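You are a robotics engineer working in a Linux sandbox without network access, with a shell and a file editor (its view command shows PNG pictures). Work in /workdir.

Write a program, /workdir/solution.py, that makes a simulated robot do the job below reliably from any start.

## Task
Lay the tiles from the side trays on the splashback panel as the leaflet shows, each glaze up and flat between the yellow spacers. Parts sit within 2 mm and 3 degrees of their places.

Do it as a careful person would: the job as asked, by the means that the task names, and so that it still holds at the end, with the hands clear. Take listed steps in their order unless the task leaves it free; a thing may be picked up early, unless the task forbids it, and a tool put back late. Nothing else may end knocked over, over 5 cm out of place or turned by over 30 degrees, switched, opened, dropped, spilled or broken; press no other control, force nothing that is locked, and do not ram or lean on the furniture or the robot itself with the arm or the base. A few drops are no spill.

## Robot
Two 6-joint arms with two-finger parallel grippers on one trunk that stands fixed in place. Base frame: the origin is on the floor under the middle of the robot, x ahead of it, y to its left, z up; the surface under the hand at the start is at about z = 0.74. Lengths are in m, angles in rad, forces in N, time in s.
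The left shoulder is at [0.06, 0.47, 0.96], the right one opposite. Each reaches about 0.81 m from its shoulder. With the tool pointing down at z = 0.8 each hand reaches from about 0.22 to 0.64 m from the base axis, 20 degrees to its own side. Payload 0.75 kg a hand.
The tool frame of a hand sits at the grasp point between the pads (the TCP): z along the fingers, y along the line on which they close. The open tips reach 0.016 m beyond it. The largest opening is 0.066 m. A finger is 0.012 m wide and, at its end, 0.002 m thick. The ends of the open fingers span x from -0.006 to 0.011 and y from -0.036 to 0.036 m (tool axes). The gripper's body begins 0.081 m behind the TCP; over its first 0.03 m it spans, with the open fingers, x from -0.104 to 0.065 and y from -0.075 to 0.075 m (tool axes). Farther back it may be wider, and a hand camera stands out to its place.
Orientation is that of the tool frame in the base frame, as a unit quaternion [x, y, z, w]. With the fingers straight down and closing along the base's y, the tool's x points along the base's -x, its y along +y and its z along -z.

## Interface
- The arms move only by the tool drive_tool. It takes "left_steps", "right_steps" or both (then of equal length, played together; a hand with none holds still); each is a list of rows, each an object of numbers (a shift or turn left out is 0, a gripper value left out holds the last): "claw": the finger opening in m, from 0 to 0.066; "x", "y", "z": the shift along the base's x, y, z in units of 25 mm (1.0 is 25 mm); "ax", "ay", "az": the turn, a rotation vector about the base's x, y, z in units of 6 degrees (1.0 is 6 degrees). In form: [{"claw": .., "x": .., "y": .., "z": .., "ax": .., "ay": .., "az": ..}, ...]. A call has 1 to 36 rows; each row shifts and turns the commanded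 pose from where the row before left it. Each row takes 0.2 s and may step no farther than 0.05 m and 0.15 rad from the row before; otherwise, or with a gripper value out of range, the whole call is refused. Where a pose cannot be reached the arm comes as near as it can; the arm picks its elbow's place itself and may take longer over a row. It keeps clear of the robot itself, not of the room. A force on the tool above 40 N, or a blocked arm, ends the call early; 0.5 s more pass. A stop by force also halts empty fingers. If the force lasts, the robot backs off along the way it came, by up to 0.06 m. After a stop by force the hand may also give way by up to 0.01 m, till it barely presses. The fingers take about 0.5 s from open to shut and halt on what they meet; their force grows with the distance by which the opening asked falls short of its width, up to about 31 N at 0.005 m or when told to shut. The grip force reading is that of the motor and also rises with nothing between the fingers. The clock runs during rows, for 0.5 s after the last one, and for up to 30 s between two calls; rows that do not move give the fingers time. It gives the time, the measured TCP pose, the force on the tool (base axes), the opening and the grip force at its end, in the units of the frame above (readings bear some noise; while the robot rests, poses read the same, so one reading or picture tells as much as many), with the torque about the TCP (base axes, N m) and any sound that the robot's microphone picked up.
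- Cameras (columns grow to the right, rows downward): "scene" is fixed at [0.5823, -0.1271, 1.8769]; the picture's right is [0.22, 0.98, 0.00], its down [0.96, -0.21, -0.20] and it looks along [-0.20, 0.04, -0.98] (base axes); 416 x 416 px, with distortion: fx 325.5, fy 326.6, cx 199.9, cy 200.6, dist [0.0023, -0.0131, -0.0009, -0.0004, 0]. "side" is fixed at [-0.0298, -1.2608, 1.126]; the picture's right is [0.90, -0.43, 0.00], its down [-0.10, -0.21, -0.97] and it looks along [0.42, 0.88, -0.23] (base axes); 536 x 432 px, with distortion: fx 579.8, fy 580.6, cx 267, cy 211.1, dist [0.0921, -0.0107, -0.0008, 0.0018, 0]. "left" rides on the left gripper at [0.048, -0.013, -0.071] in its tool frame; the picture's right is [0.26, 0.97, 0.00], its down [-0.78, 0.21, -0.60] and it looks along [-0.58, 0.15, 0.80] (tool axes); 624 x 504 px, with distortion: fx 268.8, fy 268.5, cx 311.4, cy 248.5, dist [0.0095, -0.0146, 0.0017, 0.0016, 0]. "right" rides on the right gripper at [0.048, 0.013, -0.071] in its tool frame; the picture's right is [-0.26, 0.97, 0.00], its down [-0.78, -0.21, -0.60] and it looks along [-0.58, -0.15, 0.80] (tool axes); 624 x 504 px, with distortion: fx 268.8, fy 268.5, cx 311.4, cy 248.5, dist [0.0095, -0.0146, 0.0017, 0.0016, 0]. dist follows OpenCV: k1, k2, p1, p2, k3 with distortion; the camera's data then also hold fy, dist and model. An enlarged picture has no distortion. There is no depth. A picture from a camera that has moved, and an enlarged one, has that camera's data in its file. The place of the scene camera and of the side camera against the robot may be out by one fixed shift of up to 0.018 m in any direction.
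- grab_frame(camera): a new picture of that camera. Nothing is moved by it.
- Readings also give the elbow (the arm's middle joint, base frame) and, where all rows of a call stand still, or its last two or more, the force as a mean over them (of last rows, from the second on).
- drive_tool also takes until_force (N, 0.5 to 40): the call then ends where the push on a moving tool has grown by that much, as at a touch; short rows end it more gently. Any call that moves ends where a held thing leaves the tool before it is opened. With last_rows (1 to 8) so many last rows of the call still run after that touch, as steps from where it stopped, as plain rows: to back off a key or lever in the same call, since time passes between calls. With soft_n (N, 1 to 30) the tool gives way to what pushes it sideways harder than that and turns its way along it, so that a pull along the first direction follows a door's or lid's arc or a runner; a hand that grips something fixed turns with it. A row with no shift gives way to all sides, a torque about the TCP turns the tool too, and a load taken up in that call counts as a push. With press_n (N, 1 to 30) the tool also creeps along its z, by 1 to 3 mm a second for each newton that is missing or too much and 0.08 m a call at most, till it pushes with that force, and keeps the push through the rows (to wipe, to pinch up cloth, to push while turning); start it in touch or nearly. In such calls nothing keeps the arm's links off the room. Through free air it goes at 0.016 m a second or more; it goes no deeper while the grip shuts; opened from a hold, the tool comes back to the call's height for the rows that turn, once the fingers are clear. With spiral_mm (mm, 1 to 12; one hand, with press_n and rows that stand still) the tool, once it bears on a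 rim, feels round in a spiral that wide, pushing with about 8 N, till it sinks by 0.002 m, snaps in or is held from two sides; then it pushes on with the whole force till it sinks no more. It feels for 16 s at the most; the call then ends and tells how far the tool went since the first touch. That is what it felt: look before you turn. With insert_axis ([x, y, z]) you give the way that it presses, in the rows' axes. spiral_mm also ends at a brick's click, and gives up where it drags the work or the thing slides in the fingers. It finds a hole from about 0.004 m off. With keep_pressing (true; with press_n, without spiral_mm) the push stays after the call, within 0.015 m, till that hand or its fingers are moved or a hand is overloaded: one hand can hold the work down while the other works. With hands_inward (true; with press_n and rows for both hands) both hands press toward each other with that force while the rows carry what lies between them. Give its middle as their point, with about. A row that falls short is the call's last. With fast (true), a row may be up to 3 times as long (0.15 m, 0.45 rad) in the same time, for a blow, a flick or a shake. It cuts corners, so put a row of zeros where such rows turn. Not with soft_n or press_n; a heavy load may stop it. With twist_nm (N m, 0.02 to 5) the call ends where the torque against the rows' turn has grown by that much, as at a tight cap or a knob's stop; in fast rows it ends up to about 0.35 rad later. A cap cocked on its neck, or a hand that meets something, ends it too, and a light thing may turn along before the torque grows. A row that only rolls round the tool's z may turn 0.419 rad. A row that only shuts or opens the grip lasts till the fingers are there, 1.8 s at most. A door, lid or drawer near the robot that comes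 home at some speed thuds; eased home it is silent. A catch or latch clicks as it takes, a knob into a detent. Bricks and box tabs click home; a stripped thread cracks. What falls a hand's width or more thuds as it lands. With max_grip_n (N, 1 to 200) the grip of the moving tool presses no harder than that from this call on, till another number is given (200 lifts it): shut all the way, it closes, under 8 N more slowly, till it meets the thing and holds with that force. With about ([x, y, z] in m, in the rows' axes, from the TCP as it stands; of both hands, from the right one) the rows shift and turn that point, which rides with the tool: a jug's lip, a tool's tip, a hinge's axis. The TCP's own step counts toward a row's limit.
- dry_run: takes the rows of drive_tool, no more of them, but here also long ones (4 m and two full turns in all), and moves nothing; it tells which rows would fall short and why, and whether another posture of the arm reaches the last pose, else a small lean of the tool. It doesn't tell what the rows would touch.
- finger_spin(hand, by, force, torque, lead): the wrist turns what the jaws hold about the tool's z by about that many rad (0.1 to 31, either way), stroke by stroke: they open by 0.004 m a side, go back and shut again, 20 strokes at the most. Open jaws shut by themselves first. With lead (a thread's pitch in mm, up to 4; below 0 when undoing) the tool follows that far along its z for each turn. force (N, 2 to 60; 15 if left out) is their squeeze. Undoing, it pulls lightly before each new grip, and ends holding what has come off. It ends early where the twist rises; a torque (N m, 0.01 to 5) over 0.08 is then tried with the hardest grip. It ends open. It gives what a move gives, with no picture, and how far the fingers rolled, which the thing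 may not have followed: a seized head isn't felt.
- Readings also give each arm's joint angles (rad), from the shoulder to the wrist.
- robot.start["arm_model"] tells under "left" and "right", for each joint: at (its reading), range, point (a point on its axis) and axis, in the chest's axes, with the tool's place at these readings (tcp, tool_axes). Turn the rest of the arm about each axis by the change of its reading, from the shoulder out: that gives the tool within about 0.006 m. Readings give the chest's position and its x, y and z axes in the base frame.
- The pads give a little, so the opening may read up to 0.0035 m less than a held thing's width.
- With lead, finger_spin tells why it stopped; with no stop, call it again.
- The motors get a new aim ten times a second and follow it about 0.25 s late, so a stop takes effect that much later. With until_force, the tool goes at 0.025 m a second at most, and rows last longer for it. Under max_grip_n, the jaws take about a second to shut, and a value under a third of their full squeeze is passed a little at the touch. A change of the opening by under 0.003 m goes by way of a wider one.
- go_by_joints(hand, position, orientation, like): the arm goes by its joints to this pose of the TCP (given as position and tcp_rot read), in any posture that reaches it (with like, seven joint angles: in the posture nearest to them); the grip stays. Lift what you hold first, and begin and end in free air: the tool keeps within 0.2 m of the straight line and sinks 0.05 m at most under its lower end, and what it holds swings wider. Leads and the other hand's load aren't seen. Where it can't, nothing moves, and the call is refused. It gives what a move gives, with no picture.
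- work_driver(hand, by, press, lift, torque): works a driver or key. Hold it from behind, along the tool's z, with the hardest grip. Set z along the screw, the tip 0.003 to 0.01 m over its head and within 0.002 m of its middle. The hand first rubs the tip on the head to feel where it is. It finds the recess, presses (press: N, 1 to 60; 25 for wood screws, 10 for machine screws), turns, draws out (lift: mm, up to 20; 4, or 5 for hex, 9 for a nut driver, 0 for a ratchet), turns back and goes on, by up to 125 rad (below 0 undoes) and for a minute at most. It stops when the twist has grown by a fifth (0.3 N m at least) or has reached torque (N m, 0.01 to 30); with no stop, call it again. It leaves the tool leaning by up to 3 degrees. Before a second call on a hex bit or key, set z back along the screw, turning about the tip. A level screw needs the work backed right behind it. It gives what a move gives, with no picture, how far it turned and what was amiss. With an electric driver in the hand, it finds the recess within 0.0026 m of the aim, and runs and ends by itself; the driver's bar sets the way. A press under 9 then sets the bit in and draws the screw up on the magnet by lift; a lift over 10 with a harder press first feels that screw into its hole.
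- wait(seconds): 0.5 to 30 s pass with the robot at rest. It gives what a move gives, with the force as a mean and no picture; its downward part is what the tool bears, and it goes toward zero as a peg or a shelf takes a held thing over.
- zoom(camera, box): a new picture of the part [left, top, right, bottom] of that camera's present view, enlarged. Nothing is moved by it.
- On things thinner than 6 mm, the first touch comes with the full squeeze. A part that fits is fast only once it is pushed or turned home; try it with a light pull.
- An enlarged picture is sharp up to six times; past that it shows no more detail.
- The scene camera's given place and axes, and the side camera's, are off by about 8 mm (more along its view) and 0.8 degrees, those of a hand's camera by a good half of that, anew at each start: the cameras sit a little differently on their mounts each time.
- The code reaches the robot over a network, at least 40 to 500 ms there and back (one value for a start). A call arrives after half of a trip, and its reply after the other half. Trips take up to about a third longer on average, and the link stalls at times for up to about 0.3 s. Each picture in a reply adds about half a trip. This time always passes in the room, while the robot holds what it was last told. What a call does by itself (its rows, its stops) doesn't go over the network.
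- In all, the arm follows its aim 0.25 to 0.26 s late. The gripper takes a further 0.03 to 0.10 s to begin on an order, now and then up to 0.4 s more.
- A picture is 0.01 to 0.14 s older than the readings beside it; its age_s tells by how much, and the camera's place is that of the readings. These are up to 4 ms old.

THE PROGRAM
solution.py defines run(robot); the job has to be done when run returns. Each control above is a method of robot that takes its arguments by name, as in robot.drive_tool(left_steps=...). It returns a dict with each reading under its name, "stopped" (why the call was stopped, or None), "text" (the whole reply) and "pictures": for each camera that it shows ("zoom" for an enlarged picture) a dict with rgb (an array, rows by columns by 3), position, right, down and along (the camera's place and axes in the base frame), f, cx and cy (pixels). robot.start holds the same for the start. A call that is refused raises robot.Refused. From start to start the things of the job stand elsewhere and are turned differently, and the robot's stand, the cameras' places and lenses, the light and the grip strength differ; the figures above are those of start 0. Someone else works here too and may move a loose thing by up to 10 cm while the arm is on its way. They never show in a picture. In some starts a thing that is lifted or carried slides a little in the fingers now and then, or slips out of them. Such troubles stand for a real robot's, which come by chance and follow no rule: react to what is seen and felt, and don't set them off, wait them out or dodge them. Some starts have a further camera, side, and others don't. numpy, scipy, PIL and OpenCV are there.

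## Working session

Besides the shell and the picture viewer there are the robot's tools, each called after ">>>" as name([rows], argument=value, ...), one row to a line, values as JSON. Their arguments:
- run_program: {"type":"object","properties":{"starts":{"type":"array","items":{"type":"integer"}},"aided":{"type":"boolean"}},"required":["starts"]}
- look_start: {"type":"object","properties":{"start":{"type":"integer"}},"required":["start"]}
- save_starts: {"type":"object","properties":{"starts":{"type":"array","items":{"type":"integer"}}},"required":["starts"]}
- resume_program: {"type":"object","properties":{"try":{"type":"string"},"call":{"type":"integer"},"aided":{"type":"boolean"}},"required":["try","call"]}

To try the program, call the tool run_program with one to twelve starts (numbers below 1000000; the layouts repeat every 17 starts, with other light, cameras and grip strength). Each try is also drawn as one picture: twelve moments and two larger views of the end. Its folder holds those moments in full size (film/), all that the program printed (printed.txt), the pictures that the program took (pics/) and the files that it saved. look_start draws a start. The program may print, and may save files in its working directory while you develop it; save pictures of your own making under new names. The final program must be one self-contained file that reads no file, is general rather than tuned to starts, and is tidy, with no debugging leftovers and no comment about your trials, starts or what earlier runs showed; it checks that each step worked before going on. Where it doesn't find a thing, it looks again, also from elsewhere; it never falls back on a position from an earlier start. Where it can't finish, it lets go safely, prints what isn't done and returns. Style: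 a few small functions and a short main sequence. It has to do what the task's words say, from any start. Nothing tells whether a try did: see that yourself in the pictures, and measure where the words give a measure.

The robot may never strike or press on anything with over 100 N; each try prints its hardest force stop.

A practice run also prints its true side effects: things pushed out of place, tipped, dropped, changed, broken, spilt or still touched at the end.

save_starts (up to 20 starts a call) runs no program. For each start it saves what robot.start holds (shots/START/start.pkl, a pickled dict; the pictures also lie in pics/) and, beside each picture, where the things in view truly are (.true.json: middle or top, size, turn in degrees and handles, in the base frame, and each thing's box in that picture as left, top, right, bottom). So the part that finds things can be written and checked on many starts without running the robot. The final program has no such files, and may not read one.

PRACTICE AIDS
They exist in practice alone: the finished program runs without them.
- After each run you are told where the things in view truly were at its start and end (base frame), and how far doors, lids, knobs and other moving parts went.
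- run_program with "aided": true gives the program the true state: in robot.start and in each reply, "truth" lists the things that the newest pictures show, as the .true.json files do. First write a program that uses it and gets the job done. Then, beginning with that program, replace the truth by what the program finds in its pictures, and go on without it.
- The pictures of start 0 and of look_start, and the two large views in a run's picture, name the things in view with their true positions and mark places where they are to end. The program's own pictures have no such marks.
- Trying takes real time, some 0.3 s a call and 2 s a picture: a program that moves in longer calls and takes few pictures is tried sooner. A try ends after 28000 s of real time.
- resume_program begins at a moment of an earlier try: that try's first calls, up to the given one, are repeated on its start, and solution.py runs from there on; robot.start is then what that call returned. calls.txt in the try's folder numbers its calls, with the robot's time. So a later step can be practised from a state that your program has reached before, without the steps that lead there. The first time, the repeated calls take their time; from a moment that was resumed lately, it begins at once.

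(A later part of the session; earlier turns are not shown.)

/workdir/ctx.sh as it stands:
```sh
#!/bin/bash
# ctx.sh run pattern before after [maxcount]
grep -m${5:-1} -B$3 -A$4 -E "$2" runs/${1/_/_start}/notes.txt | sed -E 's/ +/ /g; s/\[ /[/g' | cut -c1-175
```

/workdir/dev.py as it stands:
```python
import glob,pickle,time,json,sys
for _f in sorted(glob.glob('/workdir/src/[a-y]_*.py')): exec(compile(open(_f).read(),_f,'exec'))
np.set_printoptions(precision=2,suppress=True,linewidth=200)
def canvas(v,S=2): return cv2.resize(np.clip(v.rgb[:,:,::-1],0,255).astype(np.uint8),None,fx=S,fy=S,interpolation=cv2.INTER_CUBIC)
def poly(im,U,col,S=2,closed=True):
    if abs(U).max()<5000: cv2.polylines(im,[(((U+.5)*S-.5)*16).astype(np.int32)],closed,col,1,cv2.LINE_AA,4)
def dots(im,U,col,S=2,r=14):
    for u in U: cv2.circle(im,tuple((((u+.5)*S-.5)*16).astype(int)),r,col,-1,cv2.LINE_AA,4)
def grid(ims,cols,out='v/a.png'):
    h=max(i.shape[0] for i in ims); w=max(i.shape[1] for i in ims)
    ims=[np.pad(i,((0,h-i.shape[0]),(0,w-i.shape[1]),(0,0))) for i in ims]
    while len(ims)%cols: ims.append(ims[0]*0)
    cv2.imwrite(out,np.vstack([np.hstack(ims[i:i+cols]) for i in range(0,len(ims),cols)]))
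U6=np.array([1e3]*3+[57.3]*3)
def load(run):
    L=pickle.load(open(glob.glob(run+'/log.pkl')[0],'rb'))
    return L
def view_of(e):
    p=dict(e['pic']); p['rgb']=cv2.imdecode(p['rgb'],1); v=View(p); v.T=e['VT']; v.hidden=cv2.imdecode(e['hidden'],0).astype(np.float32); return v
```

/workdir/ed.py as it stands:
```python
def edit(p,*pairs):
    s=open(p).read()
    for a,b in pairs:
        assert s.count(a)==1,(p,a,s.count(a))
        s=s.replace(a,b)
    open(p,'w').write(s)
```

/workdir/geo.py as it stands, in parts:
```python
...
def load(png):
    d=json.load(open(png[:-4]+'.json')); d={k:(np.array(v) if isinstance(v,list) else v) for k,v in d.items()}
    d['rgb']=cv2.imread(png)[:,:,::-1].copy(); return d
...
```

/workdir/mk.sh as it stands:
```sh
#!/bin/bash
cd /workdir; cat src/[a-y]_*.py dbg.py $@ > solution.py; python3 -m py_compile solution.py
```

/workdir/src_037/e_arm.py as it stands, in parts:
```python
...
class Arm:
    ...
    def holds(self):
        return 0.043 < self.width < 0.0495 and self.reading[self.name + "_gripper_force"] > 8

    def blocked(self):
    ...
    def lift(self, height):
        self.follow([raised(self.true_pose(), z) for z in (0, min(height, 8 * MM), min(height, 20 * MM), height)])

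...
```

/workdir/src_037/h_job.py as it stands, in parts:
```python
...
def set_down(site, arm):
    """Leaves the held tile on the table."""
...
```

```bash
cd /workdir/runs/039_start127; sed -n 120,215p calls.txt | awk '{printf "%s:%s:%s  ", $1,$2,$4}'; echo; cat pics/007_zoom.json; python3 - <<'EOF'
import json,glob,re
for f in sorted(glob.glob('pics/*.json'),key=lambda f:int(re.findall(r'\d+',f)[0]))[:130]:
    d=json.load(open(f)); p=d.get('position')
    if p: print(f[5:-5], [round(x,2) for x in p], end=' | ')
EOF
```

```text
120:217.8:drive_tool  121:219.2:drive_tool  122:221.7:drive_tool  123:228.5:drive_tool  124:235.3:drive_tool  125:235.3:grab_frame  126:237.9:drive_tool  127:238.0:zoom  128:240.3:drive_tool  129:240.4:zoom  130:242.2:drive_tool  131:243.6:drive_tool  132:243.6:zoom  133:245.2:drive_tool  134:249.2:drive_tool  135:250.6:drive_tool  136:254.3:drive_tool  137:254.4:zoom  138:255.6:zoom  139:256.8:zoom  140:257.9:zoom  141:258.7:zoom  142:259.7:zoom  143:267.5:drive_tool  144:267.6:grab_frame  145:270.1:drive_tool  146:270.2:zoom  147:272.5:drive_tool  148:274.7:drive_tool  149:276.9:drive_tool  150:279.1:drive_tool  151:279.2:zoom  152:280.5:drive_tool  153:281.9:drive_tool  154:281.9:zoom  155:286.8:drive_tool  156:289.0:drive_tool  157:290.2:drive_tool  158:291.6:drive_tool  159:293.8:drive_tool  160:300.6:drive_tool  161:307.4:drive_tool  162:307.5:grab_frame  163:309.9:drive_tool  164:310.0:zoom  165:312.3:drive_tool  166:314.5:drive_tool  167:316.7:drive_tool  168:318.9:drive_tool  169:319.0:zoom  170:320.2:drive_tool  171:321.6:drive_tool  172:321.7:zoom  173:325.2:drive_tool  174:325.3:zoom  175:327.6:drive_tool  176:327.7:zoom  177:330.1:drive_tool  178:330.1:zoom  179:331.3:drive_tool  180:332.7:drive_tool  181:332.7:zoom  182:335.8:drive_tool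  183:342.4:drive_tool  184:347.6:drive_tool  185:347.6:grab_frame  186:350.1:drive_tool  187:350.2:zoom  188:352.5:drive_tool  189:352.6:zoom  190:353.9:drive_tool  191:355.3:drive_tool  192:355.4:zoom  193:359.3:drive_tool  194:359.4:zoom  195:361.8:drive_tool  196:361.8:zoom  197:364.3:drive_tool  198:364.4:zoom  199:365.7:drive_tool  200:367.1:drive_tool  201:367.2:zoom  202:372.6:drive_tool  203:372.7:grab_frame  204:375.2:drive_tool  205:375.3:zoom  206:377.6:drive_tool  207:377.6:zoom  208:379.0:drive_tool  209:380.4:drive_tool  210:380.4:zoom  211:382.7:drive_tool  212:384.1:drive_tool  213:389.5:drive_tool  214:389.6:zoom  215:390.7:zoom  
{"position": [0.1385, -0.4581, 2.1489], "right": [0.7508, -0.6606, 0.0], "down": [-0.621, -0.7058, -0.3408], "along": [0.2251, 0.2558, -0.9401], "f": 1158.3, "cx": 206.3, "cy": 259.3, "age_s": 0.108}000_left [0.3, 0.04, 1.06] | 000_scene [0.14, -0.46, 2.15] | 000_side [0.15, 0.79, 1.31] | 000_right [0.33, -0.24, 1.13] | 007_zoom [0.14, -0.46, 2.15] | 011_zoom [0.26, -0.09, 0.9] | 013_zoom [0.26, -0.09, 0.9] | 016_right [0.39, -0.06, 0.9] | 023_zoom [0.26, 0.09, 0.9] | 025_zoom [0.26, 0.09, 0.9] | 028_left [0.39, 0.02, 0.9] | 032_zoom [0.14, -0.46, 2.15] | 033_zoom [0.14, -0.46, 2.15] | 034_zoom [0.14, -0.46, 2.15] | 035_zoom [0.14, -0.46, 2.15] | 036_zoom [0.14, -0.46, 2.15] | 037_zoom [0.14, -0.46, 2.15] | 041_right [0.58, -0.34, 0.83] | 043_zoom [0.57, -0.37, 0.8] | 045_zoom [0.57, -0.37, 0.79] | 049_zoom [0.57, -0.37, 0.84] | 055_zoom [0.14, -0.46, 2.15] | 056_zoom [0.14, -0.46, 2.15] | 057_zoom [0.14, -0.46, 2.15] | 058_zoom [0.14, -0.46, 2.15] | 059_zoom [0.14, -0.46, 2.15] | 060_zoom [0.14, -0.46, 2.15] | 064_right [0.54, -0.36, 0.86] | 067_right [0.54, -0.37, 0.87] | 069_zoom [0.55, -0.36, 0.83] | 075_zoom [0.54, -0.36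, 0.82] | 079_zoom [0.54, -0.36, 0.87] | 081_zoom [0.46, -0.02, 0.83] | 084_zoom [0.46, -0.02, 0.82] | 086_zoom [0.45, -0.02, 0.81] | 088_zoom [0.45, -0.02, 0.81] | 092_zoom [0.46, -0.02, 0.84] | 094_right [0.53, -0.29, 0.83] | 097_zoom [0.53, -0.3, 0.8] | 099_zoom [0.53, -0.3, 0.79] | 102_zoom [0.54, -0.3, 0.84] | 105_zoom [0.46, 0.03, 0.83] | 107_zoom [0.45, 0.03, 0.82] | 109_zoom [0.45, 0.03, 0.81] | 112_zoom [0.45, 0.03, 0.84] | 115_right [0.47, -0.34, 0.87] | 117_zoom [0.47, -0.35, 0.83] | 119_zoom [0.47, -0.35, 0.82] | 122_zoom [0.46, -0.34, 0.86] | 125_zoom [0.48, -0.07, 0.86] | 127_zoom [0.47, -0.07, 0.84] | 129_zoom [0.47, -0.07, 0.84] | 132_zoom [0.47, -0.07, 0.86] | 135_right [0.46, -0.5, 0.87] | 137_zoom [0.46, -0.5, 0.83] | 139_zoom [0.46, -0.5, 0.82] | 142_zoom [0.46, -0.5, 0.87] | 152_left [0.27, -0.03, 0.85] | 154_zoom [0.28, -0.04, 0.82] | 156_zoom [0.28, -0.04, 0.81] | 160_zoom [0.28, -0.04, 0.86] | 165_zoom [0.14, -0.46, 2.15] | 166_zoom [0.14, -0.46, 2.15] | 168_zoom [0.14, -0.46, 2.15] | 169_zoom [0.14, -0.46, 2.15] | 170_zoom [0.14, -0.46, 2.15] | 171_zoom [0.14, -0.46, 2.15] | 173_right [0.42, -0.43, 0.87] | 176_zoom [0.43, -0.44, 0.83] | 181_zoom [0.43, -0.44, 0.82] | 184_zoom [0.43, -0.44, 0.87] | 194_left [0.27, -0.04, 0.85] | 196_zoom [0.28, -0.04, 0.81] | 201_zoom [0.28, -0.04, 0.81] | 204_zoom [0.28, -0.04, 0.86] | 207_zoom [0.47, 0.04, 0.86] | 209_zoom [0.47, 0.04, 0.84] | 211_zoom [0.47, 0.04, 0.83] | 214_zoom [0.47, 0.04, 0.86] | 219_right [0.4, -0.38, 0.87] | 221_zoom [0.4, -0.37, 0.83] | 223_zoom [0.4, -0.37, 0.82] | 226_zoom [0.4, -0.37, 0.87] | 228_zoom [0.48, -0.12, 0.86] | 231_zoom [0.48, -0.13, 0.85] | 233_zoom [0.48, -0.12, 0.84] | 236_zoom [0.48, -0.12, 0.86] | 238_right [0.39, -0.53, 0.87] | 240_zoom [0.39, -0.53, 0.83] | 242_zoom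 [0.39, -0.53, 0.82] | 245_zoom [0.39, -0.53, 0.87] | 250_zoom [0.14, -0.46, 2.15] | 251_zoom [0.14, -0.46, 2.15] | 252_zoom [0.14, -0.46, 2.15] | 253_zoom [0.14, -0.46, 2.15] | 254_zoom [0.14, -0.46, 2.15] | 255_zoom [0.14, -0.46, 2.15] | 257_right [0.41, -0.42, 0.88] | 260_right [0.41, -0.42, 0.87] | 262_zoom [0.42, -0.42, 0.84] | 264_zoom [0.42, -0.42, 0.82] | 267_zoom [0.42, -0.42, 0.87] | 269_zoom [0.48, -0.18, 0.87] | 271_zoom [0.48, -0.18, 0.85] | 273_zoom [0.48, -0.18, 0.84] | 276_zoom [0.48, -0.18, 0.87] | 281_left [0.52, 0.4, 0.87] | 283_zoom [0.52, 0.4, 0.83] | 285_zoom [0.52, 0.4, 0.82] | 288_zoom [0.52, 0.4, 0.87] | 297_right [0.28, -0.0, 0.86] | 299_zoom [0.29, 0.0, 0.82] | 303_zoom [0.29, 0.0, 0.81] | 306_zoom [0.29, 0.0, 0.86] | 308_zoom [0.42, -0.02, 0.86] | 310_zoom [0.42, -0.02, 0.84] | 312_zoom [0.42, -0.02, 0.84] | 314_zoom [0.42, -0.02, 0.84] | 317_zoom [0.42, -0.02, 0.86] | 322_left [0.53, 0.32, 0.85] | 324_zoom [0.54, 0.32, 0.82] | 328_zoom [0.54, 0.32, 0.81] | 331_zoom [0.54, 0.32, 0.86] | 333_zoom [0.41, -0.01, 0.85] | 335_zoom [0.41, -0.01, 0.83] | 339_zoom [0.41, -0.01, 0.83] | 341_zoom [0.41, -0.01, 0.83] | 344_zoom [0.41, -0.01, 0.85] | 346_left [0.48, 0.3, 0.87] | 348_zoom [0.48, 0.3, 0.83] | 
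```

```bash
cd /workdir; python3 - <<'EOF'
from dev import *
r='runs/039_start127/pics/'
names=['142_zoom','152_left','154_zoom','156_zoom','160_zoom','165_zoom','166_zoom','168_zoom','169_zoom','170_zoom','171_zoom']
ims=[]
for n in names:
    im=cv2.imread(r+n+'.png'); im=cv2.resize(im,(416,int(416*im.shape[0]/im.shape[1]))); cv2.putText(im,n,(5,20),0,.7,(0,0,255),2); ims.append(im)
ims.append(cv2.resize(cv2.imread('runs/039_start127/film/03_242s.png'),(416,416)))
grid(ims,4)
EOF
```

```text
(no output)
```

View /workdir/v/a.png

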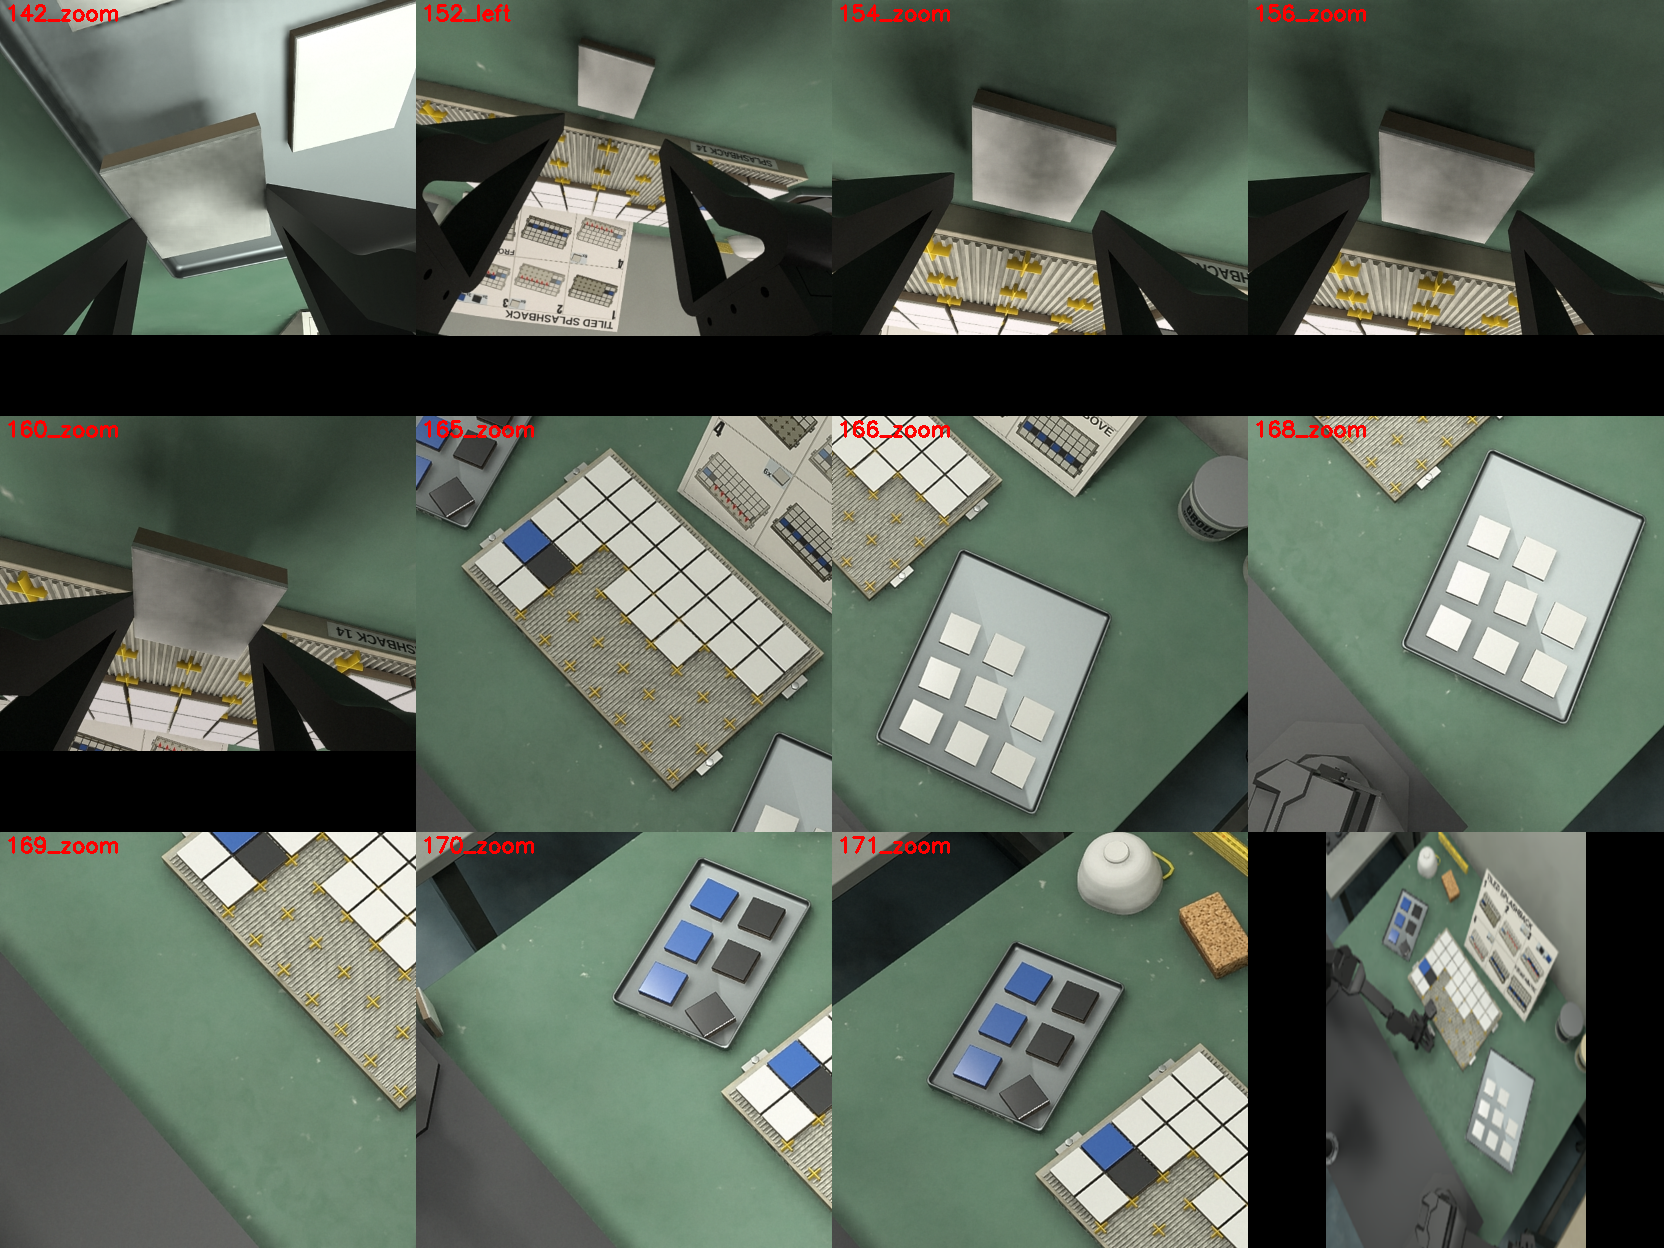

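```bash
cd /workdir; cp solution.py solution_039final.py; cat > solution.py <<'EOF'
def run(robot):
    def show(r):
        print({k: v for k, v in r.items() if k.startswith("left") and k.split("_", 1)[1] in ("position", "width", "gripper_force", "force")}, r.get("stopped"), r.get("clock"))
    show(robot.start)
    for _ in range(4):
        show(robot.wait(seconds=0.5))
    robot.zoom(camera="left", box=[104, 0, 520, 336])
EOF
```

```text
(no output)
```

>>> resume_program(try="039_start127", call=131)

```text
start 127: the program crashed; ended at 244 s after 0 calls; force stops 0; side effects: none; picture: runs/040_start127/film.png
truly, at the start (base frame, m): small black tile middle [0.61, 0.374, 0.749], turned -66.0 degrees; small black tile middle [0.543, 0.346, 0.749], turned -67.0 degrees; small black tile middle [0.466, 0.306, 0.749], turned -97.0 degrees; small blue tile middle [0.582, 0.439, 0.749], turned -70.0 degrees; small blue tile middle [0.515, 0.412, 0.749], turned -68.0 degrees; small blue tile middle [0.45, 0.385, 0.749], turned -67.0 degrees; small white tile middle [0.592, -0.46, 0.749], turned -68.0 degrees; small white tile middle [0.524, -0.488, 0.749], turned -68.0 degrees; small white tile middle [0.46, -0.516, 0.749], turned -70.0 degrees; small white tile middle [0.392, -0.543, 0.749], turned -70.0 degrees; small white tile middle [0.563, -0.394, 0.749], turned -65.0 degrees; small white tile middle [0.496, -0.422, 0.749], turned -69.0 degrees; small white tile middle [0.432, -0.449, 0.749], turned -66.0 degrees; small white tile middle [0.365, -0.477, 0.749], turned -69.0 degrees; small white tile middle [0.536, -0.33, 0.749], turned -67.0 degrees; small white tile middle [0.47, -0.357, 0.749], turned -66.0 degrees
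truly, at the end (base frame, m): small black tile middle [0.61, 0.374, 0.749], turned -66.0 degrees; small black tile middle [0.543, 0.346, 0.749], turned -67.0 degrees; small black tile middle [0.466, 0.306, 0.749], turned -97.0 degrees; small blue tile middle [0.582, 0.439, 0.749], turned -70.0 degrees; small blue tile middle [0.515, 0.412, 0.749], turned -68.0 degrees; small blue tile middle [0.45, 0.385, 0.749], turned -67.0 degrees; small white tile middle [0.547, -0.035, 0.766], turned -90.0 degrees; small white tile middle [0.362, -0.017, 0.794], turned -91.0 degrees; small white tile middle [0.46, -0.516, 0.749], turned -70.0 degrees; small white tile middle [0.392, -0.543, 0.749], turned -70.0 degrees; small white tile middle [0.547, 0.016, 0.766], turned 0.0 degrees; small white tile middle [0.496, -0.422, 0.749], turned -69.0 degrees; small white tile middle [0.432, -0.449, 0.749], turned -66.0 degrees; small white tile middle [0.365, -0.477, 0.749], turned -69.0 degrees; small white tile middle [0.547, -0.088, 0.766], turned -90.0 degrees; small white tile middle [0.47, -0.357, 0.749], turned -66.0 degrees
Traceback (most recent call last):
  File "solution.py", line 4, in run
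    show(robot.start)
    ~~~~^^^^^^^^^^^^^
  File "solution.py", line 3, in show
    print({k: v for k, v in r.items() if k.startswith("left") and k.split("_", 1)[1] in ("position", "width", "gripper_force", "force")}, r.get("stopped"), r.get("clock"))
                                                                  ~~~~~~~~~~~~~~~^^^
IndexError: list index out of range
```

```bash
cd /workdir; cat > solution.py <<'EOF'
def run(robot):
    def show(r):
        print({k: r.get("left_" + k) for k in ("position", "width", "gripper_force", "force")}, r.get("stopped"), r.get("clock"))
    show(robot.start)
    print(robot.start.get("text"))
    for _ in range(4):
        show(robot.wait(seconds=0.5))
    robot.zoom(camera="left", box=[104, 0, 520, 336])
EOF
```

```text
(no output)
```

>>> resume_program(try="039_start127", call=131)

```text
start 127: the program ran to its end; ended at 248 s after 5 calls; force stops 0; side effects: splash is still touched; picture: runs/041_start127/film.png
truly, at the start (base frame, m): small black tile middle [0.61, 0.374, 0.749], turned -66.0 degrees; small black tile middle [0.543, 0.346, 0.749], turned -67.0 degrees; small black tile middle [0.466, 0.306, 0.749], turned -97.0 degrees; small blue tile middle [0.582, 0.439, 0.749], turned -70.0 degrees; small blue tile middle [0.515, 0.412, 0.749], turned -68.0 degrees; small blue tile middle [0.45, 0.385, 0.749], turned -67.0 degrees; small white tile middle [0.592, -0.46, 0.749], turned -68.0 degrees; small white tile middle [0.524, -0.488, 0.749], turned -68.0 degrees; small white tile middle [0.46, -0.516, 0.749], turned -70.0 degrees; small white tile middle [0.392, -0.543, 0.749], turned -70.0 degrees; small white tile middle [0.563, -0.394, 0.749], turned -65.0 degrees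; small white tile middle [0.496, -0.422, 0.749], turned -69.0 degrees; small white tile middle [0.432, -0.449, 0.749], turned -66.0 degrees; small white tile middle [0.365, -0.477, 0.749], turned -69.0 degrees; small white tile middle [0.536, -0.33, 0.749], turned -67.0 degrees; small white tile middle [0.47, -0.357, 0.749], turned -66.0 degrees
truly, at the end (base frame, m): small black tile middle [0.61, 0.374, 0.749], turned -66.0 degrees; small black tile middle [0.543, 0.346, 0.749], turned -67.0 degrees; small black tile middle [0.466, 0.306, 0.749], turned -97.0 degrees; small blue tile middle [0.582, 0.439, 0.749], turned -70.0 degrees; small blue tile middle [0.515, 0.412, 0.749], turned -68.0 degrees; small blue tile middle [0.45, 0.385, 0.749], turned -67.0 degrees; small white tile middle [0.547, -0.035, 0.766], turned -90.0 degrees; small white tile middle [0.363, -0.018, 0.796], turned -91.0 degrees; small white tile middle [0.46, -0.516, 0.749], turned -70.0 degrees; small white tile middle [0.392, -0.543, 0.749], turned -70.0 degrees; small white tile middle [0.547, 0.016, 0.766], turned 0.0 degrees; small white tile middle [0.496, -0.422, 0.749], turned -69.0 degrees; small white tile middle [0.432, -0.449, 0.749], turned -66.0 degrees; small white tile middle [0.365, -0.477, 0.749], turned -69.0 degrees; small white tile middle [0.547, -0.088, 0.766], turned -90.0 degrees; small white tile middle [0.47, -0.357, 0.749], turned -66.0 degrees
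{'position': [0.3556, -0.029, 0.8143], 'width': 0.0473, 'gripper_force': 0.4, 'force': [1.5, -1.6, -8.3]} None 243.6
clock: 243.6
left_position: [0.3556, -0.029, 0.8143]
left_tcp_rot: [-0.016, 0.971, -0.031, 0.236]
left_force: [1.5, -1.6, -8.3]
left_wrist_torque: [-0.3, 0.0, -0.14]
left_width: 0.0473
left_gripper_force: 0.4
left_joint angles: [1.176, 0.817, 0.0, 1.206, -0.522, 0.941, 1.484]
left_elbow: [0.16, 0.2312, 1.1218]
right_position: [0.1998, -0.7403, 1.0013]
right_tcp_rot: [0.364, 0.931, -0.003, -0.008]
right_force: [-0.4, 0.8, 3.4]
right_wrist_torque: [0.15, 0.04, -0.04]
right_width: 0.0577
right_gripper_force: 0.0
right_joint angles: [-1.084, -0.154, 0.0, 1.943, -0.014, 1.361, -0.337]
right_elbow: [0.066, -0.4809, 1.2658]
left joints allow a turn about the tool's z of: [4.538, -1.571]
chest position: [0.0002, -0.0, 0.96]
chest axes: [[1.0, 0.0, 0.0], [0.0, 1.0, 0.0], [0.0, 0.0, 1.0]]
{'position': [0.3558, -0.0289, 0.8147], 'width': 0.0468, 'gripper_force': 32.3, 'force': [2.3, -3.0, -8.5]} None 244.6
{'position': [0.3559, -0.029, 0.8152], 'width': 0.0468, 'gripper_force': 32.7, 'force': [2.3, -3.2, -8.5]} None 245.7
{'position': [0.3558, -0.0292, 0.8156], 'width': 0.0468, 'gripper_force': 32.4, 'force': [3.1, -3.7, -6.9]} None 246.8
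{'position': [0.3559, -0.0294, 0.8161], 'width': 0.0468, 'gripper_force': 32.3, 'force': [1.9, -3.1, -6.6]} None 247.8
```

```bash
cd /workdir; cp solution_039final.py solution.py; grep -l "slipped out" runs/*/notes.txt; ./ctx.sh 038_117 "slipped out" 3 6 2; grep -n "holds()" src/*.py; sed -n 1,200p dbg.py
```

```text
runs/013_start13/notes.txt
runs/014_start0/notes.txt
runs/014_start10/notes.txt
runs/014_start2/notes.txt
runs/014_start7/notes.txt
runs/015_start11/notes.txt
runs/015_start12/notes.txt
runs/017_start2/notes.txt
runs/018_start15/notes.txt
runs/019_start15/notes.txt
runs/020_start23/notes.txt
runs/021_start30/notes.txt
runs/021_start39/notes.txt
runs/022_start36/notes.txt
runs/026_start45/notes.txt
runs/026_start47/notes.txt
runs/026_start52/notes.txt
runs/026_start59/notes.txt
runs/026_start60/notes.txt
runs/027_start65/notes.txt
runs/027_start66/notes.txt
runs/028_start73/notes.txt
runs/028_start82/notes.txt
runs/032_start77/notes.txt
runs/033_start101/notes.txt
runs/035_start100/notes.txt
runs/035_start105/notes.txt
runs/035_start109/notes.txt
runs/035_start99/notes.txt
runs/037_start99/notes.txt
runs/038_start117/notes.txt
 pick 1.00 [0.12 -0.7 0.26 0.27 -0.06 0.06] white [82. 83. 77.] [62. 55. 45.] [159. 161. 149.] [-3.6, -1.8, 3.8]
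 pick 1.00 [0.17 -0.14 -0.05 0.04 -0.12 -0.04] white [76. 78. 72.] [57. 51. 41.] [148. 150. 138.] [-1.7, 0.0, 4.4]
 pick 1.00 [0.1 0.04 0.29 0.09 0. 0.16] white [71. 72. 67.] [55. 50. 40.] [145. 147. 135.] [-5.8, -2.2, 4.3]
TROUBLE a tile slipped out of the fingers 208.6
survey 16 unshown []
MOVE (2, 1) white right direct [657. -408.5 -3. ] lean 22 back 0 t 217.1
 spot 1.00 [2.09 -1.68 0.29 0.29 -0.49 -0.76] 0.37
 pick 1.00 [-0.32 0.11 0.05 0.12 -0.05 0.1 ] white [89. 91. 83.] [69. 62. 50.] [169. 170. 158.] [1.6, 0.2, 4.6]
 pick 1.00 [0.48 0.16 -0.01 0.21 -0.26 0.23] white [78. 78. 72.] [61. 54. 43.] [165. 167. 156.] [0.3, -0.1, 3.9]
 held 0.90 0.00 [0.3 -0.16 0.27 -0.1 -0.09 0.1 ] depth 6.2 0.0469
--
 spot 1.00 [-0.56 1.24 -1.19 0.11 -0.28 -2.09] 1.51
 pick 1.00 [-0.67 -0.24 -0.1 0.36 0.09 0.14] white [96. 98. 89.] [74. 67. 53.] [253. 254. 240.] [-11.2, -1.0, 3.3]
 pick 1.00 [-0.15 0.05 0.2 0.23 -0.18 -0. ] white [88. 90. 81.] [67. 60. 47.] [241. 243. 228.] [-8.4, -1.4, 5.0]
TROUBLE a tile slipped out of the fingers 1090.7
survey 1 whi*0.661,-0.356(0.69 1.13 1.04) unshown []
MOVE (0, 5) white right stage [661.5 -356. 0. ] lean 18 back 1 t 1099.7
 examine 0 1.00 [0.79 -1.62 -0.64 0.25 -0.16 0.46]
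 on panel [234.55 -212.96 -17.64 0.25 -0.16 -0.07]
MOVE (0, 5) white right stage [662.29 -357.62 0.46] lean 18 back 1 t 1112.8
 spot 1.00 [-0.21 -0.32 -0.18 -0.1 -0.24 0.09] 0.28
src/e_arm.py:173:        return not self.holds() and self.reading[self.name + "_force"][2] > 19
src/h_job.py:160:    if not arm.holds():
src/h_job.py:171:    if not arm.holds():
src/h_job.py:361:            if arm.holds():
import pickle as _pk, time as _tm
np.set_printoptions(precision=2,suppress=True,linewidth=200)
U6=np.array([1e3]*3+[57.3]*3)
LOG=[]; LAGS=[]
_vi=View.__init__
def _init(self,pic,gain=1.0):
    _vi(self,pic,gain); self.pic=pic if gain==1 else dict(pic,rgb=np.clip(self.rgb,0,255).astype(np.uint8))
View.__init__=_init
def rec(tag,view,**k):
    p=dict(view.pic); p['rgb']=cv2.imencode('.png',p['rgb'])[1]
    LOG.append(dict(tag=tag,pic=p,VT=view.T,hidden=cv2.imencode('.png',(view.hidden>0).astype(np.uint8))[1],**k))
def say(*a):
    with open('notes.txt','a') as f: print(*a,file=f)
def dump(): _pk.dump(LOG,open('log.pkl','wb')); _pk.dump(LAGS,open('lags.pkl','wb'))
```

```bash
cd /workdir; python3 - <<'EOF'
from ed import edit
edit('src/e_arm.py',('''        return 0.043 < self.width < 0.0495 and self.reading[self.name + "_gripper_force"] > 8
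''','''        """Whether the fingers have halted at a tile's width; the grip force says less, as it dips when a tile slides."""
        return 0.043 < self.width < 0.0495
'''))
edit('src/h_job.py',('''            if arm.holds():
                arm.lift(0.025)
                set_down(site, arm)
''','''            if not arm.parked:
                arm.lift(0.02)
            if arm.holds():
                set_down(site, arm)
'''))
EOF
grep -n "def holds" -A3 src/e_arm.py | awk '{print length($0), $0}'; sed -n 352,400p src/h_job.py
for f in runs/02[5-9]_*/notes.txt runs/03[0-48]_*/notes.txt; do echo "$(grep -c -E 'left the tool|slipped out' $f) $(grep -c TROUBLE $f) $f"; done | sort -rn | head -32 | awk '{printf "%s/%s %s; ", $1,$2,substr($3,6,12)}'
```

```text
24 168:    def holds(self):
125 169-        """Whether the fingers have halted at a tile's width; the grip force says less, as it dips when a tile slides."""
46 170-        return 0.043 < self.width < 0.0495
4 171-
        turn_over(site, arm)
    else:
        lay(site, arm, cell)


def clear_hands(site, arms):
    """Empties the hands and takes them out of the way."""
    for arm, _ in itertools.product(arms, range(3)):
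        with contextlib.suppress(Trouble):
            if not arm.parked:
                arm.lift(0.02)
            if arm.holds():
                set_down(site, arm)
            arm.park()


def look_again(site, arms, colour):
    """Finds the tiles anew: with the scene camera and, if that shows none for this colour, with those of the hands."""
    clear_hands(site, arms)
    site.survey()
    for arm in () if any(tile.unclear != 2 for tile in site.tiles_for(colour)) else arms:
        with contextlib.suppress(Trouble):
            search_closely(site, arm, colour)


def fill(site, arms, cell):
    """Brings a tile into the cell, trying again where a step fails."""
    failures = 0
    for _ in range(16):
        if cell in site.laid or failures > 6:
            return
        try:
            bring_tile(site, arms, cell)
        except Trouble as trouble:  #DBG
            say("TROUBLE", trouble, max(a.reading["clock"] for a in arms))  #DBG
#REL        except Trouble:
            failures, site.patience = failures + 1, site.patience - 1
            if site.patience < 0:
                raise
            look_again(site, arms, site.colours[cell])
            for arm in arms if failures % 3 == 0 else ():
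                arm.forget()


def lay_all(site, arms):
    """Fills the cells in their order, and goes over them again while the scene camera shows an open one."""
    for _ in range(3):
        for cell in site.open_cells():
            fill(site, arms, cell)
9/31 033_start101; 6/6 026_start60/; 6/28 029_start92/; 6/13 028_start82/; 5/7 026_start45/; 5/5 027_start66/; 5/27 033_start99/; 4/6 038_start115; 4/5 028_start79/; 4/5 028_start73/; 4/5 026_start54/; 4/4 038_start117; 3/4 026_start47/; 3/3 033_start92/; 3/3 033_start104; 3/3 029_start84/; 3/3 027_start70/; 2/3 033_start96/; 2/3 029_start86/; 2/3 026_start59/; 2/3 026_start52/; 2/2 038_start111; 2/2 033_start109; 2/2 033_start105; 2/2 029_start87/; 2/2 028_start81/; 2/2 028_start76/; 1/3 032_start77/; 1/22 033_start100; 1/2 038_start108; 1/2 029_start85/; 1/2 027_start65/; 
```

```bash
cd /workdir; python3 - <<'EOF'
from ed import edit
edit('src/e_arm.py',('''Whether the fingers have halted at a tile's width; the grip force says less, as it dips when a tile slides.''','''Whether the fingers have halted at a tile's width; the grip force may dip while a tile is held.'''))
EOF
./mk.sh
```

```text
(no output)
```

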